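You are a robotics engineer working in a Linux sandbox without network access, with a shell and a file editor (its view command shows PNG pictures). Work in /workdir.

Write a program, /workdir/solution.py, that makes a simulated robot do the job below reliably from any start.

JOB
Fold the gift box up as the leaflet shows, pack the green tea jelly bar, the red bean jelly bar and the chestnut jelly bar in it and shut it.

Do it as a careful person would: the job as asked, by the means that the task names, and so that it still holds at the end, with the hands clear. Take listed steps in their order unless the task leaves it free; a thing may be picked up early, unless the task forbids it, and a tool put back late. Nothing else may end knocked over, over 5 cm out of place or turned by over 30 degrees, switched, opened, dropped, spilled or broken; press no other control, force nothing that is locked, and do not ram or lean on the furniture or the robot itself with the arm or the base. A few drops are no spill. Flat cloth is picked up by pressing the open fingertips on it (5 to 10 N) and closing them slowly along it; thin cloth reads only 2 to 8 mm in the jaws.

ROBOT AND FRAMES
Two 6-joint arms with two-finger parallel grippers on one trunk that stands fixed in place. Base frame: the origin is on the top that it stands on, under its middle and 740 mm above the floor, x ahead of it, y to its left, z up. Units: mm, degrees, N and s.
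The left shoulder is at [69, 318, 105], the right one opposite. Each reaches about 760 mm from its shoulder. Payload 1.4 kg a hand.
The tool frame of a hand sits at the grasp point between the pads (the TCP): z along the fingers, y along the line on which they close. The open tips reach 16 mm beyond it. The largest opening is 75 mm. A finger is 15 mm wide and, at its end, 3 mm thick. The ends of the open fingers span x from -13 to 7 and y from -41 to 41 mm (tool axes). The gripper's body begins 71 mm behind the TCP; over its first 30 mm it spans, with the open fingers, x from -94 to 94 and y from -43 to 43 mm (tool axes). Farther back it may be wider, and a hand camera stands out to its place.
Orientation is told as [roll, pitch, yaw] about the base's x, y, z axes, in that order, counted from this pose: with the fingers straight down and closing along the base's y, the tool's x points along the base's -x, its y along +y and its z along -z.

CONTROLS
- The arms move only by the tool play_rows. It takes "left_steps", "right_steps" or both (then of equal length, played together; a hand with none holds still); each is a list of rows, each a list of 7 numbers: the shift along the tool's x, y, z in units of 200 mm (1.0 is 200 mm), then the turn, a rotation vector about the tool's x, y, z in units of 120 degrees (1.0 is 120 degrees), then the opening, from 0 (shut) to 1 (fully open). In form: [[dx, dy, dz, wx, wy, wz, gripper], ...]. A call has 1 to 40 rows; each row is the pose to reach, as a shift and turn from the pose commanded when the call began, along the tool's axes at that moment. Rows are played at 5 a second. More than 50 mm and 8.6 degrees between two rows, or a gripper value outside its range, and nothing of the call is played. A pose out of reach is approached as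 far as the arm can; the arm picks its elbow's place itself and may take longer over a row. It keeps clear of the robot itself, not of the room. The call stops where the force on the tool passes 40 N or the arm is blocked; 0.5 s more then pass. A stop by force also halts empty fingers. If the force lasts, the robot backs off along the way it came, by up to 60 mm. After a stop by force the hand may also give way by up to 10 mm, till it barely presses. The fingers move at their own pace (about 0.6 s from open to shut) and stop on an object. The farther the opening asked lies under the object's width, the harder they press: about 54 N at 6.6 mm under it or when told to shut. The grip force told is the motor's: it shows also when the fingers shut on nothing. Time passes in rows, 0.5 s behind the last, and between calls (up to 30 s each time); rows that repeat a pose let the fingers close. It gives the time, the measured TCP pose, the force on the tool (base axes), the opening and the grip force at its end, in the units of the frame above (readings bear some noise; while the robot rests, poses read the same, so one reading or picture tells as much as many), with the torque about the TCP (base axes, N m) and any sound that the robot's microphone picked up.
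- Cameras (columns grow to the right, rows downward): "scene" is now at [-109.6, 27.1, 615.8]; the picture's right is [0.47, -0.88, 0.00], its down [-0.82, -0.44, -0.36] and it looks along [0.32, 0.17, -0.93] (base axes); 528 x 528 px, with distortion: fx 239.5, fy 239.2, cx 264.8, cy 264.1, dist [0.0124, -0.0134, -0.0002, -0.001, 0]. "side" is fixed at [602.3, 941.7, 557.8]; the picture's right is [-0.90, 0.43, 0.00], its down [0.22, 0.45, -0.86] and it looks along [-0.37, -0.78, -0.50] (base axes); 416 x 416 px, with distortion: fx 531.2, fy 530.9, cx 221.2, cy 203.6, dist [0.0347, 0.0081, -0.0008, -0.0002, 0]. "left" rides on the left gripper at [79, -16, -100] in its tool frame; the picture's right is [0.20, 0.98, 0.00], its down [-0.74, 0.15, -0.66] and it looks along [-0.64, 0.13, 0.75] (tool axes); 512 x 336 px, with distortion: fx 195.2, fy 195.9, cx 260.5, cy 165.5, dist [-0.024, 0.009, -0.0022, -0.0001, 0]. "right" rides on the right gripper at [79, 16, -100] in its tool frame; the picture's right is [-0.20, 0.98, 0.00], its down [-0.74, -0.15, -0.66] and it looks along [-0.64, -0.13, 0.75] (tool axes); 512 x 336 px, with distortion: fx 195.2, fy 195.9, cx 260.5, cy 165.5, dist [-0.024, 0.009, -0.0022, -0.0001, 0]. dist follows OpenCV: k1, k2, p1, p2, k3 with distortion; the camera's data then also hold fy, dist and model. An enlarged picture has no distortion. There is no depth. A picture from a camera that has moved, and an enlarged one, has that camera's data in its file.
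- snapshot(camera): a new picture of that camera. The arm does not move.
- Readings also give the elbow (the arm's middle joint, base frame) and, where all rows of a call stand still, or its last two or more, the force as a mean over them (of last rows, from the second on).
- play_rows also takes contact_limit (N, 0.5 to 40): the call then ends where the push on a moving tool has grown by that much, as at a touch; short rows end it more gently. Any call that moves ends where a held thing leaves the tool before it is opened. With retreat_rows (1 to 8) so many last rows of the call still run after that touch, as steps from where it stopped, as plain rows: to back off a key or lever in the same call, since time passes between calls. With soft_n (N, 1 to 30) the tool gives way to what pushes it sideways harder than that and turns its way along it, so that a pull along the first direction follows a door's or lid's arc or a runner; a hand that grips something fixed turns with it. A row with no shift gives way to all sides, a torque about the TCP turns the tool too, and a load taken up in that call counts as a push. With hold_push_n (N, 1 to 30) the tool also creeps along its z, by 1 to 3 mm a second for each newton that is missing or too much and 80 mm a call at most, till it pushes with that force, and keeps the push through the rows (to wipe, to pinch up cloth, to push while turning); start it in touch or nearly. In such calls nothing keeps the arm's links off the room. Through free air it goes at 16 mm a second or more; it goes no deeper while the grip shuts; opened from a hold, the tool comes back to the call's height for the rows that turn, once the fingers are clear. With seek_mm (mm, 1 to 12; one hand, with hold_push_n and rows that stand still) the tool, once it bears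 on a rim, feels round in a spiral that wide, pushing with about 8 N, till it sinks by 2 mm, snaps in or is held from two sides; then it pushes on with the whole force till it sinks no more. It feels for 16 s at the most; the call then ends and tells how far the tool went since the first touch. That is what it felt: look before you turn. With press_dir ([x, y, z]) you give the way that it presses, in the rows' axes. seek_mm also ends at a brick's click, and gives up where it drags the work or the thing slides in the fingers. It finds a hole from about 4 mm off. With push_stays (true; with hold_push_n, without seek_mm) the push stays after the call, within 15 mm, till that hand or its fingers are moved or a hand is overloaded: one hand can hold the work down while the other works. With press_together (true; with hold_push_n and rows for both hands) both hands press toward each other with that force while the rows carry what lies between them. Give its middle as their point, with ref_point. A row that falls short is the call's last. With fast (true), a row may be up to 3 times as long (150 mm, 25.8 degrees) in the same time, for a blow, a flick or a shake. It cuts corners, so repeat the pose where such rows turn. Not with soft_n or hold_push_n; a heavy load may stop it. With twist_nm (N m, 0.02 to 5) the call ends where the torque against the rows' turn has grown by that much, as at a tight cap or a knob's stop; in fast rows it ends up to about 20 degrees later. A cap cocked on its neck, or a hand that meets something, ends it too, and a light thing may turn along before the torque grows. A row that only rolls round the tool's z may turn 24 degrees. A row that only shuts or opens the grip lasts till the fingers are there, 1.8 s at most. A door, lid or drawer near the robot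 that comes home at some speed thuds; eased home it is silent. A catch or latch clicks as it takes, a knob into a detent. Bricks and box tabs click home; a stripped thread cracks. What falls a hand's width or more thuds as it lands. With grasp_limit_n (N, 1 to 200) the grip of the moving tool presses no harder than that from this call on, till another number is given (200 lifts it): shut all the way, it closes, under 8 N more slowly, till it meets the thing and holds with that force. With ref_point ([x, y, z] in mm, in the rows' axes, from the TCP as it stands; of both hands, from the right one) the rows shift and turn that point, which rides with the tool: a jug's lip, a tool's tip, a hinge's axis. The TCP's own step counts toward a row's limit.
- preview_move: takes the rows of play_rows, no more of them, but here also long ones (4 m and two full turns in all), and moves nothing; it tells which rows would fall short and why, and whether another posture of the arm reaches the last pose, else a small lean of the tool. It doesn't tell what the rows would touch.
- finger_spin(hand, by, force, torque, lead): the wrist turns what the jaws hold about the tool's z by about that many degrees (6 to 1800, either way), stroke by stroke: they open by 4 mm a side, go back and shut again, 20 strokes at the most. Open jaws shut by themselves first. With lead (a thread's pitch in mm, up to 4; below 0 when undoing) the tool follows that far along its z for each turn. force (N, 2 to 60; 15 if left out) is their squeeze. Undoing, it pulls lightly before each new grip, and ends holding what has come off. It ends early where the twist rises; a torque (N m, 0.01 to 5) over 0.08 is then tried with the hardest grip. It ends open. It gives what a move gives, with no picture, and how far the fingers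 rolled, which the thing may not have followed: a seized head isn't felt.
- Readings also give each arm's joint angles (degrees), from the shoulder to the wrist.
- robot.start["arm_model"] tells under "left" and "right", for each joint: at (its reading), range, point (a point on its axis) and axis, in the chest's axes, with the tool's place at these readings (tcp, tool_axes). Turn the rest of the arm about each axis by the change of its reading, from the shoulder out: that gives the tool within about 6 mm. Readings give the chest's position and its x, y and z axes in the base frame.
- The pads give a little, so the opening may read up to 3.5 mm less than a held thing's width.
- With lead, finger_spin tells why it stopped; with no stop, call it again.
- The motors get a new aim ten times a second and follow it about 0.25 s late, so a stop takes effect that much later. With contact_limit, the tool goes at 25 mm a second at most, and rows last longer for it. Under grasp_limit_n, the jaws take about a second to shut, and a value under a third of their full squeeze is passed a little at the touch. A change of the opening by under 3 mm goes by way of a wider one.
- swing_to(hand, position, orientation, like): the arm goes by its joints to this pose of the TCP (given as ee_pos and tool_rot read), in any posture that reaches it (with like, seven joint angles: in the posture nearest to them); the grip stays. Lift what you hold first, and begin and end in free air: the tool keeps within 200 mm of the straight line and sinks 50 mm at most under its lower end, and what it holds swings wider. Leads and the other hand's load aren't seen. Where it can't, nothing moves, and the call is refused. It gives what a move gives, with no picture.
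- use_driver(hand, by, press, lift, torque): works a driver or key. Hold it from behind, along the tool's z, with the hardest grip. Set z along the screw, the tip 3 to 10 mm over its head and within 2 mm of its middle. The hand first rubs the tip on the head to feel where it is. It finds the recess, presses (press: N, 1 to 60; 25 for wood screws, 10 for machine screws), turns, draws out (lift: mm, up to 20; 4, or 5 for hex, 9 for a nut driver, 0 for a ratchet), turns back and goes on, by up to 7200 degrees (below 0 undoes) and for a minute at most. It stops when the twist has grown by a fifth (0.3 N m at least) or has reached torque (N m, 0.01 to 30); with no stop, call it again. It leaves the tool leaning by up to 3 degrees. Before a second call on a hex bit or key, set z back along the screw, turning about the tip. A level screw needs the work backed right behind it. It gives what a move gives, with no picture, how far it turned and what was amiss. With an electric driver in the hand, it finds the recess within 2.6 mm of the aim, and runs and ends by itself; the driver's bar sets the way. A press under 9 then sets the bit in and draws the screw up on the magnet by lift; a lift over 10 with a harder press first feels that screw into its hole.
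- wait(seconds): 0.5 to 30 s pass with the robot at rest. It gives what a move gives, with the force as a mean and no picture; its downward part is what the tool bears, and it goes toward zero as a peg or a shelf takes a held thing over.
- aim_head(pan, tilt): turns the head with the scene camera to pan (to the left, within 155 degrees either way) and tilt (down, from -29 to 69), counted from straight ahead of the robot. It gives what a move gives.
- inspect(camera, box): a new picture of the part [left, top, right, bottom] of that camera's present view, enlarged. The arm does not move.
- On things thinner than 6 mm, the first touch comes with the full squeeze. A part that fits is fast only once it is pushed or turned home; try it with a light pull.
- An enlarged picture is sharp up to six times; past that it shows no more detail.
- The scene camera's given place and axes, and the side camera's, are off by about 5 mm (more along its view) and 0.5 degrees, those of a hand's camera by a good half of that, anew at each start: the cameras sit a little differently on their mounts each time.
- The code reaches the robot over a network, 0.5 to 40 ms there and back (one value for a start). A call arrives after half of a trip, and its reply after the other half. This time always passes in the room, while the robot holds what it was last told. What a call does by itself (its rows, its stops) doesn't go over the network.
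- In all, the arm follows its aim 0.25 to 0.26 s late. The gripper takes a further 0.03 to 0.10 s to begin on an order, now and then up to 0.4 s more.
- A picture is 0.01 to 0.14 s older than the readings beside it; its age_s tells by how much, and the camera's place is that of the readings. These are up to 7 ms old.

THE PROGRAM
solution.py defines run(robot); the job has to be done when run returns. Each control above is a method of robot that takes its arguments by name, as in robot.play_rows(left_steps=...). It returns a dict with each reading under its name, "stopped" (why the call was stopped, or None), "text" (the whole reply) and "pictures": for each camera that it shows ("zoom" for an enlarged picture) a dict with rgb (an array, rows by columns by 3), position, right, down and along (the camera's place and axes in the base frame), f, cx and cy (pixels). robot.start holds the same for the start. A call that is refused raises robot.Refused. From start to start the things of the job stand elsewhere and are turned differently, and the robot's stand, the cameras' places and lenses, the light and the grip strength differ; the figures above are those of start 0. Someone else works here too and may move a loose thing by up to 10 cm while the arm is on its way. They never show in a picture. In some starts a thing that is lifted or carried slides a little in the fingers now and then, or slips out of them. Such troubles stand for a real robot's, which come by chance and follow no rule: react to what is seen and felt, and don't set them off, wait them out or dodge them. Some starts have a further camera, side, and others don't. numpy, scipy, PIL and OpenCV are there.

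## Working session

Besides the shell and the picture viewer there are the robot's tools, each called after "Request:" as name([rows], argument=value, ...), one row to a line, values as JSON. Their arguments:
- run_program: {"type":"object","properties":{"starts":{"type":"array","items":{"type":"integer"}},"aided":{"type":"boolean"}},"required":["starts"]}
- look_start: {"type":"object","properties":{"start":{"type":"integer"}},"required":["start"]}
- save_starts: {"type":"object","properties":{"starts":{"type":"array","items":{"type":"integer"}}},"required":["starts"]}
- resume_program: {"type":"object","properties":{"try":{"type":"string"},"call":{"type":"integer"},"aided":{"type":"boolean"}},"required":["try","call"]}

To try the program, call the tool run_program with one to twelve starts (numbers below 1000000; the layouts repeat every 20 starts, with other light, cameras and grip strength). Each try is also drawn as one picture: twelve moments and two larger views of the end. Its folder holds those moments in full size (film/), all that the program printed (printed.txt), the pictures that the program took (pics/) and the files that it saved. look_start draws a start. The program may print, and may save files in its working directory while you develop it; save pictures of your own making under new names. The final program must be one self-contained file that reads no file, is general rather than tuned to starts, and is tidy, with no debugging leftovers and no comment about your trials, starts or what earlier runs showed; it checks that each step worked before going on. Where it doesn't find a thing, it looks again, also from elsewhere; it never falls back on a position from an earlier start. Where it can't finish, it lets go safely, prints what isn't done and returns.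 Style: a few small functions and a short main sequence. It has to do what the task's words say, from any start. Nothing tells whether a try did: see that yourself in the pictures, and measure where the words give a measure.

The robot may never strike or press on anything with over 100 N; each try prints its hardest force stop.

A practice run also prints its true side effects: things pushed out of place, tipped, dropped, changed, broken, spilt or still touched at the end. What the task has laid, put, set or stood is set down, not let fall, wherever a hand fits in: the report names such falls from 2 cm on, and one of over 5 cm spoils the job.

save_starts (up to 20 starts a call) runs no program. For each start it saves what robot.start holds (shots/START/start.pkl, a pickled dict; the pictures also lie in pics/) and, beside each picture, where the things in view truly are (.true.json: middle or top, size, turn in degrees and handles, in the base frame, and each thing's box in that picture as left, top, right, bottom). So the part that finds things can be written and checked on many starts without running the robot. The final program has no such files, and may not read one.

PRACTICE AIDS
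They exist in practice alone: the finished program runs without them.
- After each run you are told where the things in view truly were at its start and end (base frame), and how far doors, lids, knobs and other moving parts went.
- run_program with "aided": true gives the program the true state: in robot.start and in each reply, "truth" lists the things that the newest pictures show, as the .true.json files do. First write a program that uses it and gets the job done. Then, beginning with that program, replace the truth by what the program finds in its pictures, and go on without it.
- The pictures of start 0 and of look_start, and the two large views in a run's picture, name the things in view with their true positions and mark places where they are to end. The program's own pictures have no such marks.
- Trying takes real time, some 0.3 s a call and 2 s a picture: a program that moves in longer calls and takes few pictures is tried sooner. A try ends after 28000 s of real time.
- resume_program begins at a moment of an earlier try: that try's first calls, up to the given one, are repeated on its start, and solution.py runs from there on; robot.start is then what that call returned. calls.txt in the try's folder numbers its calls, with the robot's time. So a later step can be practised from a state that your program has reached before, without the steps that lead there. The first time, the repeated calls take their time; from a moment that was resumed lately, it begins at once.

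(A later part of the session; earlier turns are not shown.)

```bash
cd /workdir; cat src/a_core.py src/c_job.py
```

```text
"""Fold the gift box, pack the three jelly bars and shut the lid.

Lengths are in mm, angles in degrees, forces in N. Poses at the box are given in its own
frame: X toward the lid, Y toward the hand that works, z up from the table.
"""
import re
from contextlib import suppress
from dataclasses import dataclass, field, replace
from itertools import product

import cv2
import numpy as np
from scipy.ndimage import gaussian_filter1d
from scipy.spatial.transform import Rotation

LEFT, RIGHT = HANDS = 'left', 'right'
SIDE = {LEFT: 1, RIGHT: -1}
OTHER = {LEFT: RIGHT, RIGHT: LEFT}
JOINTS = [0, 1, 3, 4, 5, 6]
STIFFNESS = np.array([80, 80, 80, 10, 10, 10]) * 1000.0
WRIST_STOP = 81
FINGERTIP = np.array([-3.0, 0, 16])


class Trouble(Exception):
    """A step did not work."""


# ---------------------------------------------------------------- geometry

def vec(*values):
    return np.array(values, float)


def cos_sin(angle):
    return np.cos(np.radians(angle)), np.sin(np.radians(angle))


def turn(vector):
    return Rotation.from_rotvec(np.asarray(vector, float), degrees=True).as_matrix()


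def turn_of(matrix):
    return Rotation.from_matrix(matrix).as_rotvec(degrees=True)


def unit(vectors):
    return vectors / (np.linalg.norm(vectors, axis=-1, keepdims=True) + 1e-9)


def wrap(angle):
    return (angle + 180) % 360 - 180


def ramp(at, knots):
    """A function that interpolates its arguments, one for each knot, at the given place."""
    return lambda *values: np.interp(at, knots, values)


@dataclass
class Way:
    """A waypoint: where a fingertip is, how the tool lies, the opening and the push.

    pad 0 means the point between the tips, +1 and -1 the tip of one finger.
    """
    point: np.ndarray
    axes: np.ndarray
    width: float = 0
    force: np.ndarray = field(default_factory=lambda: np.zeros(3))
    pad: float = 0

    @property
    def tip(self):
        return self.axes @ (FINGERTIP + vec(0, self.pad * self.width / 2, 0))

    def toward(self, other, share):
        def mix(a, b):
            return a + (b - a) * share
        axes = self.axes @ turn(turn_of(self.axes.T @ other.axes) * share)
        return Way(mix(self.point, other.point), axes, mix(self.width, other.width),
                   mix(self.force, other.force), mix(self.pad, other.pad))

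    def moved(self, shift=(0, 0, 0)):
        """The same without its push, shifted."""
        return replace(self, point=self.point + shift, force=np.zeros(3))

    def drawn(self, distance):
        return self.moved(-distance * self.axes[:, 2])

    def opened(self, width):
        """The same with the fingers opened about their middle."""
        middle = self.point - self.tip + self.axes @ FINGERTIP
        return Way(middle, self.axes, width)


class Frame:
    """A place on the table, in which waypoints are given mirrored for the two hands."""

    def __init__(self, x, y, yaw):
        self.x, self.y, self.yaw = x, y, yaw
        self.origin, self.axes = vec(x, y, 0), turn([0, 0, yaw])

    def along(self, hand, x, y, z):
        return self.axes @ vec(x, SIDE[hand] * y, z)

    def at(self, hand, x, y, z):
        return self.origin + self.along(hand, x, y, z)

    def way(self, hand, place, lean=(0, 0), camera=90, width=0, force=(0, 0, 0), pad=0, pitch=0):
        """lean tips the wrist toward X and Y; camera is the bearing of the tool's camera side."""
        side = SIDE[hand]
        axes = (turn([0, -pitch, 0]) @ turn([-side * lean[1], lean[0], 0])
                @ turn([0, 0, side * camera]) @ np.diag([1.0, -1, -1]))
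        return Way(self.at(hand, *place), self.axes @ axes, width, self.along(hand, *force), side * pad)


# ---------------------------------------------------------------- arms

class Arm:
    """Kinematics of one arm, with the errors of its readings (joints and place) and of its camera mount."""

    def __init__(self, start, hand):
        model, chest = start['arm_model'][hand], np.array(start['chest position'])
        self.zero = np.array(model['at'])[JOINTS]
        self.limits = np.array(model['range'])[JOINTS]
        self.joint_axes = unit(np.array(model['axis'])[JOINTS])
        self.joint_points = np.array(model['point'])[JOINTS] + chest
        self.tcp = np.array(model['tcp']) + chest
        self.tool = Rotation.from_matrix(np.array(model['tool_axes']).T).as_matrix()
        self.offsets, self.shift, self.mount = np.zeros(6), np.zeros(3), np.zeros(6)

    def forward(self, joints):
        """TCP, tool axes and Jacobian (shift, then turn, per radian)."""
        axes, shift, lines = np.eye(3), np.zeros(3), []
        steps = turn(self.joint_axes * (joints - self.zero)[:, None])
        for axis, point, step in zip(self.joint_axes, self.joint_points, steps):
            lines.append((axes @ axis, axes @ point + shift))
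            axes, shift = axes @ step, shift + axes @ (point - step @ point)
        tcp = axes @ self.tcp + shift
        directions, points = np.array(lines).transpose(1, 0, 2)
        return tcp, axes @ self.tool, np.vstack([np.cross(directions, tcp - points).T, directions.T])

    def inverse(self, tcp, axes, joints):
        for _ in range(60):
            now, now_axes, jacobian = self.forward(joints)
            error = np.r_[tcp - now, 200 * np.radians(turn_of(axes @ now_axes.T))]
            if np.linalg.norm(error) < 0.05:
                break
            jacobian[3:] *= 200
            step = np.degrees(np.linalg.solve(jacobian.T @ jacobian + 25 * np.eye(6), jacobian.T @ error))
            joints = joints + step * min(1, 20 / np.abs(step).max())
        return joints

    def posture(self, way):
        """The joint angles at a waypoint, wherever the arm is now."""
        x, y, _ = way.point - self.joint_points[0]
        return wrap(self.inverse(way.point - way.tip, way.axes, vec(-np.degrees(np.arctan2(y, x)), 10, 110, 55, 90, 0)))

    def room(self, way):
        """How far the arm at a waypoint is from its joints' limits and its camera from its own foot."""
        joints, camera = self.posture(way), way.point + way.axes @ vec(88, 0, -128)
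        slack = np.r_[joints - self.limits[:, 0], self.limits[:, 1] - joints, 163 - joints[2]]
        return min(2 * slack.min(), np.linalg.norm((camera - self.joint_points[0])[:2]) - 100)

    def true_joints(self, tcp, axes, joints):
        """The joint angles at which the arm truly is when it gives these readings."""
        return self.inverse(tcp + self.shift, axes, joints) + self.offsets

    def command(self, way, joints):
        """The joint angles at a waypoint, and the pose to command for the soft arm to rest there with its push.

        Where the wrist would meet its stop, the tool leans less.
        """
        for _ in range(6):
            joints = self.inverse(way.point - way.tip, way.axes, joints)
            jacobian, excess = self.forward(joints)[2], joints[3] - min(self.offsets[3], 0) - WRIST_STOP
            if excess < 0.3:
                break
            way = replace(way, axes=turn(-0.7 * excess * jacobian[3:, 3]) @ way.axes)
        torque = jacobian.T @ np.r_[way.force, np.cross(way.tip, way.force)]
        tcp, axes, _ = self.forward(joints + np.degrees(torque / STIFFNESS) - self.offsets)
        return joints, (tcp - self.shift, axes)


class Rig:
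    """Both arms, moved through waypoints."""

    def __init__(self, robot):
        self.robot, self.reading, self.clicks, self.carrying = robot, dict(robot.start), 0, False
        self.arms = {hand: Arm(robot.start, hand) for hand in HANDS}
        self.ways = {hand: Way(None, None, self.width(hand)) for hand in HANDS}
        self.commands = {}
        self.settle()

    def call(self, control, **arguments):
        try:
            reply = getattr(self.robot, control)(**arguments)
        except self.robot.Refused as refusal:
            raise Trouble(str(refusal)) from refusal
        self.reading.update(reply)
        self.clicks += sum(line.count('click') for line in reply['text'].splitlines() if 'heard' in line)
        return reply

    def width(self, hand):
        return self.reading[hand + '_gripper_width']

    def read_pose(self, hand):
        """TCP, tool axes and joint angles as they are read."""
        axes = Rotation.from_euler('xyz', self.reading[hand + '_tool_rot'], degrees=True).as_matrix()
        return (np.array(self.reading[hand + '_ee_pos']), axes @ np.diag([-1.0, 1, -1]),
                np.array(self.reading[hand + '_joint angles'])[JOINTS])

    def joints(self, hand):
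        return self.arms[hand].true_joints(*self.read_pose(hand))

    def where(self, hand):
        """The waypoint at which the hand truly is."""
        tcp, axes, _ = self.arms[hand].forward(self.joints(hand))
        return Way(tcp + axes @ FINGERTIP, axes, self.ways[hand].width)

    def settle(self):
        """Take the measured poses as the commanded ones, as the robot does after a stop."""
        for hand in HANDS:
            self.commands[hand], self.ways[hand] = self.read_pose(hand)[:2], self.where(hand)

    def leg(self, hand, start, goal, count):
        """So many rows from a row to a waypoint. A row is a waypoint, its joint angles and the pose to command."""
        rows = [start]
        for share in np.linspace(0, 1, count + 1)[1:]:
            way = start[0].toward(goal, share)
            rows.append((way, *self.arms[hand].command(way, rows[-1][1])))
        return rows

    def spread(self, paths, step):
        """Cut the paths into rows that the robot takes, in time with each other."""
        def size(one, two):
            (way, _, (tcp, axes)), (goal, _, (end, end_axes)) = one, two
            length = np.linalg.norm(goal.point - way.point) + 2 * np.linalg.norm(goal.force - way.force)
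            return max(length / step, abs(goal.width - way.width) / step,
                       np.linalg.norm(end - tcp) / 42, np.linalg.norm(turn_of(axes.T @ end_axes)) / 7.3)

        rows = {hand: [(self.ways[hand], self.joints(hand), self.commands[hand])] for hand in paths}
        for index in range(max(map(len, paths.values()))):
            count = 1
            for _ in range(4):
                legs = {hand: self.leg(hand, rows[hand][-1], path[min(index, len(path) - 1)], count)
                        for hand, path in paths.items()}
                longest = max(size(*pair) for leg in legs.values() for pair in zip(leg, leg[1:]))
                if longest < (1.15 if count > 1 else 1):
                    break
                count = int(np.ceil(count * longest))
            for hand in paths:
                rows[hand] += legs[hand][1:]
        return {hand: [(way, pose) for way, _, pose in some[1:]] for hand, some in rows.items()}

    def play(self, rows, **options):
        """Play as many of the rows as one call takes; returns how many that were and the reply."""
        steps = {}
        for hand in rows:
            tcp, axes = self.commands[hand]
            steps[hand] = np.array([[*axes.T @ (point - tcp) / 200, *turn_of(axes.T @ tool) / 120, way.width / 75]
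                                    for way, (point, tool) in rows[hand][:40]])
        far = np.any([np.linalg.norm(step[:, 3:6], axis=1) > 0.9 for step in steps.values()], axis=0)
        count = far.argmax() if far.any() else len(far)
        reply = self.call('play_rows', **{hand + '_steps': steps[hand][:count].tolist() for hand in rows}, **options)
        for hand in rows:
            self.ways[hand], self.commands[hand] = rows[hand][count - 1]
        return count, reply

    def move(self, paths, step=40, rest=0, **options):
        """Move through the waypoints of one or both hands, by so many mm a row, then rest."""
        rows = {hand: some + some[-1:] * rest for hand, some in self.spread(paths, step).items()}
        while any(rows.values()):
            count, reply = self.play(rows, **options)
            if reply['stopped'] or 'out of reach' in reply['text']:
                goals = {hand: [way for way, _ in some] for hand, some in rows.items()}
                kept = {hand: [way] for hand, way in self.ways.items() if hand not in rows}
                self.settle()
                if 'left the tool' not in (reply['stopped'] or '') or self.carrying:
                    raise Trouble(reply['stopped'] or 'a pose was out of reach')
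                row = int(re.search(r'row (\d+)', reply['stopped']).group(1))
                return self.move({**kept, **{hand: ways[row - 1:] for hand, ways in goals.items()}}, step, **options)
            rows = {hand: some[count:] for hand, some in rows.items()}

    def go(self, hand, *ways, **options):
        self.move({hand: ways}, **options)

    def swing(self, hand, goal):
        """Waypoints along which the joints turn evenly to the goal, while the height changes evenly too."""
        arm, ways = self.arms[hand], []
        heights = np.linspace(self.ways[hand].point[2], goal.point[2], 7)
        for joints, height in list(zip(np.linspace(self.joints(hand), arm.posture(goal), 7), heights))[1:]:
            tcp, axes, _ = arm.forward(joints)
            ways.append(Way(vec(*(tcp + axes @ FINGERTIP)[:2], height), axes, goal.width))
        return ways


# ---------------------------------------------------------------- the work place

LEVEL = np.eye(3), np.zeros(3), np.zeros(3)


class Bench(Rig):
    """The robot with what it knows about the box and the table."""

    def __init__(self, robot):
        super().__init__(robot)
        self.box, self.angles, self.edge, self.tray = Frame(190, 0, 180), dict.fromkeys(PANELS, 0), None, None
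        self.levelling, self.packed = LEVEL, {}
        self.call('aim_head', pan=0, tilt=69)
        self.overview = self.call('snapshot', camera='scene')['pictures']['scene']

    def way(self, hand, *place, **pose):
        return self.box.way(hand, place, **pose)

    def zoom(self, middle, half):
        """An enlarged picture from the head of the square of that half width around a point."""
        whole = View(self.overview)
        size = half * self.overview['f'] / ((middle - whole.eye) @ whole.axes[:, 2])
        spot = np.clip(whole.pixels(middle), size, vec(*whole.rgb.shape[1::-1]) - size)
        reply = self.call('inspect', camera='scene', box=[int(v) for v in (*spot - size, *spot + size)])
        return View(reply['pictures']['zoom']).correct(*self.levelling)

    def hand_picture(self, hand):
        return self.call('snapshot', camera=hand)['pictures'][hand], self.read_pose(hand)

    def look(self, expected=()):
        """Measure the box's place and its creases, searching wider if need be.

        Creases that were worked on may have come to the expected angles, have sprung back or have stayed.
        """
        loose = {'front': 5, 'back': 8, 'lid': 8, **{name: 45 for name in expected if not name.endswith(('rim', 'lining'))}}
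        guesses = [{name: angle + share * (expected[name] - angle) if name in expected else angle
                    for name, angle in self.angles.items()} for share in (1, 0.58, 0)[:3 if expected else 1]]

        def best_fit(box, doubt, count):
            fits = [CardFit(view, box, angles, box.origin, (0.01, 0.01, *doubt, 0.01), loose) for angles in guesses]
            return max((fit.search(count).scan().scan().refine() for fit in fits), key=lambda fit: fit.quality)

        for half, doubt, count in ((270, (5, 10, 10), 2000), (400, (18, 65, 65), 30000)):
            view = self.zoom(self.box.origin + vec(0, 0, 30), half)
            fit = best_fit(self.box, doubt, count)
            fit = max(fit, best_fit(fit.found_frame(), (1, 2, 2), 20), key=lambda fit: fit.quality)
            if fit.quality > 0.6:
                self.box, self.angles = fit.found_frame(), fit.angles(fit.state)
                return
        raise Trouble('the box is not to be seen')

    def aside(self, *hands):
        """Take free hands up and out to their own sides: straight, or else by turning the joints."""
        goals = {hand: Frame(0, 0, 0).way(hand, (290, 270, 110), lean=(0, 15), camera=150) for hand in hands}
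        try:
            self.move({hand: [self.ways[hand].moved((0, 0, max(0, 85 - self.ways[hand].point[2]))), goal]
                       for hand, goal in goals.items()})
        except Trouble:
            self.move({hand: self.swing(hand, goal) for hand, goal in goals.items()})


def find_card(bench):
    """Find the flat card and the table's front edge, and level the head camera's view on the card."""
    bench.move({hand: [Frame(0, 0, 0).way(hand, (350, 330, 105), camera=180)] for hand in HANDS})
    bench.levelling = LEVEL
    for half in (430, 520):
        view = bench.zoom(bench.box.origin, half)
        fit = CardFit(view, bench.box, {}, bench.box.origin, (0.01, 0.01, 24, 60, 150, 0.01)).search(60000)
        rough = fit.found_frame()
        fit = CardFit(bench.zoom(rough.at(LEFT, 50, 0, 0), 270), rough, {}, rough.origin, (0.7, 0.7, 3, 8, 8, 7))
        if fit.search(2000).refine().quality > 0.6:
            break
    else:
        raise Trouble('the flat card is not to be seen')
    bench.box = fit.found_frame()
    middle = rough.origin + fit.state[3:6]
    bench.levelling = bench.box.axes @ (turn(fit.state[:3]) @ rough.axes).T, middle, bench.box.origin - middle
    xs, ys = np.meshgrid(np.arange(200.0, 480), np.arange(-200.0, 200, 5))
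    bright = sample(view.tone, view.correct(*bench.levelling).pixels(np.dstack([xs, ys, 0 * xs])))[..., 1]
    bench.edge = np.median(xs[0, gaussian_filter1d(bright, 2, axis=1, order=1).argmin(axis=1)])


def find_tray(bench):
    """The middle of the red tray, from two pictures in which the arm hides different parts of the table."""
    xs, ys = np.meshgrid(np.arange(-50, bench.edge, 2), np.arange(-400.0, 680, 2))
    mask = np.zeros(xs.shape, np.uint8)
    for place in ((350, 330, 105), (290, 20, 105)):
        bench.go(LEFT, Frame(0, 0, 0).way(LEFT, place, camera=180))
        view = bench.zoom(vec(130, 250, 0), 520)
        pixels = view.pixels(np.dstack([xs, ys, 0 * xs + 8]))
        red, green, blue = cv2.split(np.log(sample(view.rgb, pixels).astype(np.float32) + 8))
        mask |= (red - green > 0.5) & (red - green > 2.2 * (green - blue)) & view.inside(pixels)
    mask = cv2.morphologyEx(cv2.morphologyEx(mask, cv2.MORPH_OPEN, np.ones((2, 2))), cv2.MORPH_CLOSE, np.ones((35, 35)))
    count, patches, sizes, _ = cv2.connectedComponentsWithStats(mask)
    if count < 2:
        raise Trouble('the tray is not to be seen')
    patch = patches == 1 + sizes[1:, cv2.CC_STAT_AREA].argmax()
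    bench.tray = vec(*cv2.minAreaRect(np.float32([xs[patch], ys[patch]]).T.copy())[0], 0)


def hand_view(arm, picture, pose):
    """A picture from a hand's camera, with the camera put where it truly is."""
    view, (tcp, axes, _), (true_tcp, true_axes, _) = View(picture, shading=0), pose, arm.forward(arm.true_joints(*pose))
    view.correct(turn(axes @ arm.mount[:3]), view.eye, axes @ arm.mount[3:])
    return view.correct(true_axes @ axes.T, tcp, true_tcp - tcp)


def error_effect(arm, pose, eye):
    """The true TCP, and how the arm's 15 errors turn and shift its camera about it."""
    tcp, axes, jacobian = arm.forward(arm.true_joints(*pose))
    effect = np.zeros((6, 15))
    effect[:3, :6], effect[3:, :6], effect[3:, 6:9] = jacobian[3:], np.radians(jacobian[:3]), np.eye(3)
    effect[:3, 9:12], effect[3:, 9:12], effect[3:, 12:] = axes, np.radians(np.cross(axes.T, tcp - eye)).T, axes
    return tcp, effect


def fit_errors(arm, card, sights):
    """Give the arm the errors that best explain where the card shows; returns how many pictures agree."""
    errors, prior = np.zeros(15), np.diag(vec(*[0.8] * 3, *[4] * 3, *[18] * 3, *[0.4] * 3, *[3.5] * 3) ** -2)
    arm.offsets, arm.shift, arm.mount = np.split(errors, [6, 9])
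    for turn_doubt, shift_doubt, count in ((5, 14, 5000), (2.5, 7, 1500), (1, 3, 500)):
        terms, doubt = [], np.repeat([turn_doubt, shift_doubt], 3)
        for picture, pose in sights:
            view = hand_view(arm, picture, pose)
            tcp, effect = error_effect(arm, pose, view.eye)
            fit = CardFit(view, card, {}, tcp, doubt).search(count).refine()
            seen = np.linalg.inv(fit.information - np.diag(0.99 / doubt ** 2))
            weight = np.linalg.inv(seen + np.diag(vec(0.2, 0.2, 0.2, 0.7, 0.7, 0.7) ** 2))
            if fit.quality > 0.55:
                terms.append((effect, effect @ errors - seen @ fit.information @ fit.state, weight))
        trust = np.ones(len(terms))
        for _ in range(8 if terms else 0):
            errors = np.linalg.solve(prior + sum(t * e.T @ w @ e for t, (e, _, w) in zip(trust, terms)),
                                     sum(t * e.T @ w @ x for t, (e, x, w) in zip(trust, terms)))
            trust = 1 / (1 + vec(*[(x - e @ errors) @ w @ (x - e @ errors) for e, x, w in terms]) / 15)
        arm.offsets, arm.shift, arm.mount = np.split(errors, [6, 9])
    return (trust > 0.35).sum()


def calibrate(bench, hand):
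    """Look at the flat card from several poses and work out the arm's errors."""
    over, sights = Frame(230, np.clip(0.6 * bench.box.y, -55, 55), 0), []
    for *place, lean, camera in ((10, 100, 80, (10, 45), 180), (-20, 40, 80, (10, 25), 180),
                                 (0, 70, 120, (-30, 45), 180), (10, -20, 80, (-35, 0), 140),
                                 (60, -20, 120, (-35, 45), 35), (10, 80, 85, (-30, 25), 35),
                                 (10, 40, 80, (10, 0), 35), (10, 80, 90, (0, 20), 100)):
        bench.go(hand, over.way(hand, place, lean, camera), rest=2)
        sights.append(bench.hand_picture(hand))
    bench.aside(hand)
    agreeing = fit_errors(bench.arms[hand], bench.box, sights)
    bench.ways[hand] = bench.where(hand)
    if agreeing < 4:
        raise Trouble(f'the {hand} camera does not see the card where the head does')
```

```bash
cd /workdir; cat src/d_walls.py src/g_run.py
```

```text
# ---------------------------------------------------------------- holding and moving the box

def press_on(bench, hand, way, push):
    """Set the closed fingers down at a waypoint on the card and press."""
    bench.go(hand, way.drawn(85), way.drawn(10))
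    bench.go(hand, way, replace(way, force=vec(0, 0, -push)), step=8, rest=1)


def lift_off(bench, hand):
    way = bench.ways[hand]
    bench.go(hand, way.moved(), way.moved((0, 0, 8)), step=8)
    bench.go(hand, way.drawn(85))


def let_go(bench, hand, width=30):
    way = bench.ways[hand]
    bench.go(hand, way.opened(way.width), way.opened(width), step=15, rest=1, grasp_limit_n=200)
    bench.go(hand, way.opened(width).drawn(75))


def open_hand(bench, hand):
    """After a mishap: let go, and come up from the work as far as that goes."""
    bench.carrying = False
    with suppress(Trouble):
        way = bench.where(hand).opened(max(40, bench.width(hand)))
        bench.go(hand, way, step=15, rest=1, grasp_limit_n=200)
        bench.go(hand, way.drawn(np.clip(130 - way.point[2], 20, 85)))


def pinch_front(bench, hand, place, **pose):
    """Take the front wall between the fingers, from above."""
    way = bench.way(hand, -57, *place, width=40, **pose)
    bench.go(hand, way.drawn(70), way)
    bench.go(hand, way.opened(0), rest=2)
    return way.opened(0)


def slide(bench, hand, goal):
    """Take the box, which the hand has hold of, along the table to the goal."""
    start, way = bench.box, bench.ways[hand].moved()
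    angle, ways = wrap(goal.yaw - start.yaw), [way]
    for share in np.linspace(0, 1, int(abs(angle) / 7) + 2)[1:]:
        change, middle = turn([0, 0, angle * share]), start.origin + (goal.origin - start.origin) * share
        ways.append(Way(middle + change @ (way.point - start.origin), change @ way.axes))
    bench.go(hand, *ways, step=25, rest=1)
    bench.box = goal


def hold(bench, hand, goal):
    """Pinch the front wall, bring the box to the goal, and keep it pressed on the table."""
    pinch_front(bench, hand, (60, 22), lean=(0, 27))
    if np.linalg.norm(goal.origin - bench.box.origin) + abs(wrap(goal.yaw - bench.box.yaw)) > 8:
        slide(bench, hand, goal)
    bench.go(hand, replace(bench.ways[hand], force=vec(0, 0, -14)), step=10, rest=1)


def work_place(bench, gap, y=0):
    """The box with its lid toward the table's edge and its middle so far from it."""
    return Frame(bench.edge - gap, y, 0)


# ---------------------------------------------------------------- front wall and back wall

def front_way(bench, hand, angle, push=1):
    """The finger's straight side bears on the front wall's edge, later its tip on the wall's face."""
    (c, s), at = cos_sin(angle), ramp(angle, (0, 20, 45, 72, 110, 150))
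    lean = at(18, 18, 18, 18, 16, 12)
    lean_c, lean_s = cos_sin(lean)
    x, z = (51.5 * c - 14 * lean_s, 51.5 * s - 14 * lean_c) if angle < 72 else np.multiply(at(0, 0, 0, 38, 41, 43), (c, s))
    along, across = push * at(7, 5, 1, 0, 0, 0), push * at(3.5, 4, 4, 4, 4, 4.5)
    ahead = Frame(bench.box.x, bench.box.y, bench.box.yaw + 180)
    return ahead.way(hand, (56 + x + s + 7 * lean_c, 30, 1 + z - c - 7 * lean_s), (lean, 25), 180,
                     force=(-along * c - across * s, 0, across * c - along * s))


def drag_to_edge(bench, hand):
    """With a finger on the box's floor, drag the card till its front wall hangs over the table's edge."""
    for _ in range(5):
        lifted = front_way(bench, OTHER[hand], 0).point
        pull = vec(bench.edge + 30 - lifted[0], np.clip(bench.box.y, -50, 50) - bench.box.y, 0)
        ahead = Frame(bench.box.x, bench.box.y, bench.box.yaw + 180)
        way = ahead.way(hand, (-8, 42, 2), lean=(-12, 25), camera=70)
        if abs(pull[0]) < 7:
            return way
        press_on(bench, hand, way, 8)
        pulling = replace(way, force=vec(0, 0, -8) + 3.5 * unit(pull))
        bench.go(hand, pulling, replace(pulling, point=way.point + 1.12 * pull), step=12)
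        bench.go(hand, replace(bench.ways[hand], force=vec(0, 0, -6)))
        lift_off(bench, hand)
        bench.box = Frame(bench.box.x + pull[0], bench.box.y + pull[1], bench.box.yaw)
        bench.look()
    raise Trouble('the card does not follow the finger')


def fold_front_wall(bench):
    holder = LEFT if wrap(bench.box.yaw - 180) < 0 else RIGHT
    hand = OTHER[holder]
    press_on(bench, holder, drag_to_edge(bench, holder), 24)
    angles = [a for a in (0, 8, 16, 25, 35, 45, 58, 72) if a > bench.angles['front'] - 18]
    near = front_way(bench, hand, angles[0], push=0)
    out = near.moved(bench.box.along(hand, -14, 0, 0))
    bench.go(hand, replace(out.moved((0, 0, 45)), axes=front_way(bench, hand, 150).axes), out)
    bench.go(hand, near, *[front_way(bench, hand, a) for a in angles], step=8)
    bench.go(hand, *[front_way(bench, hand, a) for a in (85, 100, 115, 130, 140, 149)], step=10, rest=1)
    bench.call('wait', seconds=14)
    bench.go(hand, *[front_way(bench, hand, a, push=0) for a in (140, 120, 100, 80)],
             front_way(bench, hand, 80, push=0).moved(bench.box.along(hand, -12, 0, 10)), step=15)
    lift_off(bench, holder)


def turn_round(bench):
    """Turn the card by its front wall, in two grips, till the lid hangs over the table's edge."""
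    goal = work_place(bench, 100)
    for _ in range(5):
        yaw = wrap(bench.box.yaw)
        if abs(yaw) < 8 and np.linalg.norm(goal.origin - bench.box.origin) < 15:
            return
        camera, yaw = (90, 0) if -95 < yaw < 45 else (-90, -68)
        pinch_front(bench, LEFT, (-35, 22), camera=camera)
        slide(bench, LEFT, Frame(goal.x, goal.y, yaw))
        let_go(bench, LEFT)
        if yaw:
            bench.go(LEFT, *[bench.way(LEFT, -57, -35, 92, camera=c, width=30) for c in (-150, -210)])
        bench.look()
    raise Trouble('the card does not turn')


def lid_way(bench, hand, angle, push):
    """The finger lies behind the lid, and comes down onto the back wall as the fold deepens."""
    (c, s), at = cos_sin(angle), ramp(angle, (-9, 0, 30, 60, 90, 115, 135, 150))
    reach = at(168, 168, 168, 150, 105, 65, 43, 43)
    return bench.way(hand, 56 + reach * c + 2 * s, at(68, 68, 66, 62, 58, 50, 40, 40), reach * s - 2 * c,
                     lean=(at(0, 0, 5, 15, 28, 24, 15, 10), at(60, 60, 62, 60, 45, 30, 22, 20)), camera=180,
                     force=(-push * s, 0, push * c))


def fold_back_wall(bench, hand=RIGHT):
    holder = OTHER[hand]
    press_on(bench, holder, bench.way(holder, 0, 170, 1, lean=(-3, 27), camera=197), 24)
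    under = lid_way(bench, hand, -9, 0)
    bench.go(hand, under.moved(bench.box.along(hand, 0, 110, 110)), under.moved(bench.box.along(hand, 0, 60, 0)))
    bench.go(hand, under, *[lid_way(bench, hand, a, push) for a, push in (
        (0, 1), (15, 1.2), (30, 1.2), (45, 1.2), (60, 1.2), (75, 1.4), (90, 1.6), (103, 2), (115, 2.6), (125, 3.2), (135, 4))], step=22)
    bench.go(hand, lid_way(bench, hand, 143, 5), lid_way(bench, hand, 149, 6), step=8, rest=1)
    bench.call('wait', seconds=14)
    bench.go(hand, *[lid_way(bench, hand, a, 0) for a in (135, 115, 100, 90)],
             lid_way(bench, hand, 75, 0).moved(bench.box.along(hand, 15, 0, 0)),
             bench.way(hand, 50, 185, 90, lean=(15, 40), camera=180), step=30)
    lift_off(bench, holder)


# ---------------------------------------------------------------- ears and side walls

def ear_way(bench, hand, end, angle, push=1.3):
    """The fingertip low on the far end of an ear; end is 1 for the back ear and -1 for the front one."""
    (c, s), at = cos_sin(angle), ramp(angle, (-25, 40, 95))
    lean, camera = ((-6, at(48, 52, 57)), 182) if end > 0 else ((at(-11, -11, -13), at(35, 45, 54)), at(200, 185, 180))
    return bench.way(hand, end * (58 - 42 * s + 5 * c), 93 + 42 * c + 5 * s, 14, lean=lean, camera=camera,
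                     force=(-end * push * c, -push * s, 0))


def fold_ears(bench, hand):
    """Sweep each ear of this side round, then push both on into the box with the open fingers."""
    def both(y, width, z=16, push=0):
        at = ramp(y, (60, 130))
        return bench.way(hand, 0, y, z, lean=(at(-2, -10), at(22, 35)), width=width, force=(0, -push, 0))

    def off(way, *shift):
        return way.moved(bench.box.along(hand, *shift))

    hold(bench, OTHER[hand], work_place(bench, 70))
    front, back = ear_way(bench, hand, -1, -28, 0), ear_way(bench, hand, 1, -28, 0)
    bench.go(hand, off(front, -32, 0, 80), off(front, -32, 0, 0), front)
    bench.go(hand, *[ear_way(bench, hand, -1, a) for a in (-10, 10, 30, 50, 70, 85, 95)], step=20)
    bench.go(hand, off(bench.ways[hand], 8, 65, 15), off(back, 0, 45, 10), back)
    bench.go(hand, *[ear_way(bench, hand, 1, a) for a in (-10, 10, 30, 50, 70, 85, 98)], step=20)
    bench.go(hand, off(bench.ways[hand], 0, 70, 25), both(150, 72, z=70))
    bench.go(hand, both(142, 72), both(120, 70), both(108, 48, push=1.5), both(90, 42, push=2), step=15)
    bench.go(hand, both(74, 48, push=1.5), both(64, 60, push=1), step=10, rest=1)
    bench.call('wait', seconds=10)
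    bench.go(hand, both(64, 44), both(70, 30, z=68), step=25)
    let_go(bench, OTHER[hand])


def right_back_wall(bench, hand):
    """Push the back wall upright again by its lid."""
    bench.go(hand, bench.way(hand, 110, 175, 110, lean=(4, 58), camera=180), lid_way(bench, hand, 55, 0))
    bench.go(hand, *[lid_way(bench, hand, a, 1.2) for a in (65, 80, 90, 98)], step=20, rest=2)
    bench.go(hand, lid_way(bench, hand, 75, 0), bench.way(hand, 80, 180, 100, lean=(5, 52), camera=180))
    bench.angles['back'] = 88


def raise_way(bench, hand, angle):
    """The inner finger under the side flap."""
    (c, s), at = cos_sin(angle), ramp(angle, (1, 15, 30, 50, 75, 100))
    reach = at(96, 92, 89, 88, 88, 88)
    return bench.way(hand, at(0, 0, 0, 0, -5, -10), 96 + reach * c, 1 + reach * s,
                     lean=(at(0, 0, 0, -5, -20, -24), at(54, 54, 50, 42, 36, 34)), camera=180,
                     force=(0, -1.3 * max(s, 0.4), 1.3 * c), pad=-1)


def roll_way(bench, hand, angle):
    """The inner finger rolls the lining over the rim while the outer one backs the side wall."""
    (c, s), at = cos_sin(angle), ramp(angle, (20, 45, 90, 120, 150, 180))
    reach = at(35, 36, 38, 40, 41, 41)
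    return bench.way(hand, -10, 93 - reach * s + at(5, 4, 1, -1, -2, -3), 52 + reach * c + at(1, 2, 3, 1, 0, 0),
                     lean=(-24, at(35, 32, 22, 12, 5, 2)), camera=180, width=at(30, 52, 54, 44, 28, 7),
                     force=(0, at(-2.8, -2.2, 0, 0, 0, 0), at(-1, -2.2, -3, -1.5, 0, 0)), pad=-1)


def raise_side_flap(bench, hand):
    """The holding hand tips the box so that a finger gets under the flap and can raise it."""
    holder = OTHER[hand]
    held, pivot = bench.ways[holder], bench.box.at(holder, 0, 95.5, 0)
    tip = turn(bench.box.axes[:, 0] * -SIDE[holder] * 9)

    def under(y, z):
        return bench.way(hand, 0, y, z, lean=(0, 54), camera=180, pad=-1)

    bench.move({hand: [under(235, 60), under(228, 7)],
                holder: [held.moved(), Way(pivot + tip @ (held.point - pivot), tip @ held.axes)]}, rest=1)
    bench.go(hand, under(188, 7), step=20)
    bench.move({hand: [under(186, 12), raise_way(bench, hand, 15)], holder: [held.moved(), held]}, step=10, rest=1)
    bench.go(hand, *[raise_way(bench, hand, a) for a in (30, 45, 60, 75, 88, 100)], step=15, rest=1)
    bench.go(hand, *[roll_way(bench, hand, a) for a in (35, 50, 70, 90)], step=12)


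def raise_rolled_flap(bench, hand):
    """Bring the open fingers over a flap that has sprung back, and push it upright with the outer one."""
    way = roll_way(bench, hand, 90)
    bench.go(hand, *[way.moved(bench.box.along(hand, 0, 42, z)) for z in (50, 20)])
    bench.go(hand, way.moved(bench.box.along(hand, 0, 38, 6)), way.moved(bench.box.along(hand, 0, 15, 8)), way, step=12)


def lock_lining(bench, hand):
    """Pinch the lining to the wall, then let the eased fingers slide down on it till its tabs click into the floor."""
    def grip(z, width=0, push=0):
        return bench.way(hand, -10, 93, z, lean=(-24, 1), camera=180, width=width, force=(0, 0, -push))

    clicks = bench.clicks
    for squeeze in (4, 6, 9):
        bench.go(hand, grip(17), step=8, rest=3, grasp_limit_n=200)
        bench.go(hand, grip(17), rest=3, grasp_limit_n=squeeze)
        bench.go(hand, grip(14, push=6 + squeeze), grip(10, push=10 + squeeze), step=8, rest=2)
        bench.go(hand, grip(12, 9), grip(17, 9), step=8, rest=1, grasp_limit_n=200)
        if bench.clicks >= clicks + 2:
            return
    raise Trouble('the tabs do not click')


def fold_side_wall(bench, hand):
    hold(bench, OTHER[hand], work_place(bench, 70))
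    if bench.angles['back'] < 84:
        right_back_wall(bench, hand)
    (raise_side_flap if bench.angles[f'{hand} side'] < 25 else raise_rolled_flap)(bench, hand)
    bench.go(hand, *[roll_way(bench, hand, a) for a in (105, 120, 135, 150, 165)], step=12, rest=1)
    bench.go(hand, roll_way(bench, hand, 180), step=8)
    lock_lining(bench, hand)
    let_go(bench, hand)
    let_go(bench, OTHER[hand])


# ---------------------------------------------------------------- the job

def prepare(bench):
    """Find the things and calibrate both arms on the card, which has to lie still meanwhile."""
    find_card(bench)
    find_tray(bench)
    for hand in HANDS:
        calibrate(bench, hand)
    before = bench.box
    bench.look()
    if np.linalg.norm(bench.box.origin - before.origin) + abs(wrap(bench.box.yaw - before.yaw)) > 4:
        raise Trouble('the card has been moved')


def see_to(bench, task, step, arguments, expected):
    """Do a step, then look whether its creases have come to the expected angles; if not, do it again."""
    for _ in range(3):
        troubles = []
        try:
            step(bench, *arguments)
        except Trouble as trouble:
            troubles.append(str(trouble))
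            for hand in HANDS:
                open_hand(bench, hand)
        bench.aside(*HANDS)
        bench.look(expected)
        troubles += [f'the {name} stands at {bench.angles[name]:.0f} degrees'
                     for name, angle in expected.items() if abs(bench.angles[name] - angle) > 17]
        if not troubles:
            return
        print(f'Trying to {task}:', '; '.join(troubles))
    raise Trouble('it has failed three times')


def square(hand, *names):
    return {f'{hand} {name}': 90 for name in names}


STEPS = [
    ('find the card and the tray', prepare, (), {}),
    ('fold the front wall', fold_front_wall, (), {'front': 88}),
    ('turn the card round', turn_round, (), {}),
    ('fold the back wall', fold_back_wall, (), {'back': 86}),
    *[(f'fold the {hand} ears', fold_ears, (hand,), square(hand, 'front ear', 'back ear')) for hand in (LEFT, RIGHT)],
    *[(f'lock the {hand} side', fold_side_wall, (hand,), square(hand, 'side', 'rim', 'lining')) for hand in (RIGHT, LEFT)],
    *[(f'pack the {name} bar', pack, (name,), {}) for name in BARS],
    *[(f'fold the {hand} wing', fold_wing, (hand,), square(hand, 'wing')) for hand in (RIGHT, LEFT)],
    ('fold the tuck', fold_tuck, (LEFT,), {'tuck': 73, 'lid': -16}),
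    ('shut the lid', shut_lid, (LEFT,), {'lid': 92, 'tuck': 90}),
]


def run(robot):
    bench = Bench(robot)
    for index, step in enumerate(STEPS):
        try:
            see_to(bench, *step)
        except Trouble as trouble:
            for hand in HANDS:
                open_hand(bench, hand)
            print(f'Giving up ({trouble}). Not done:', ', '.join(task for task, *_ in STEPS[index:]))
            return
    print('The box is folded, packed and shut.')
```

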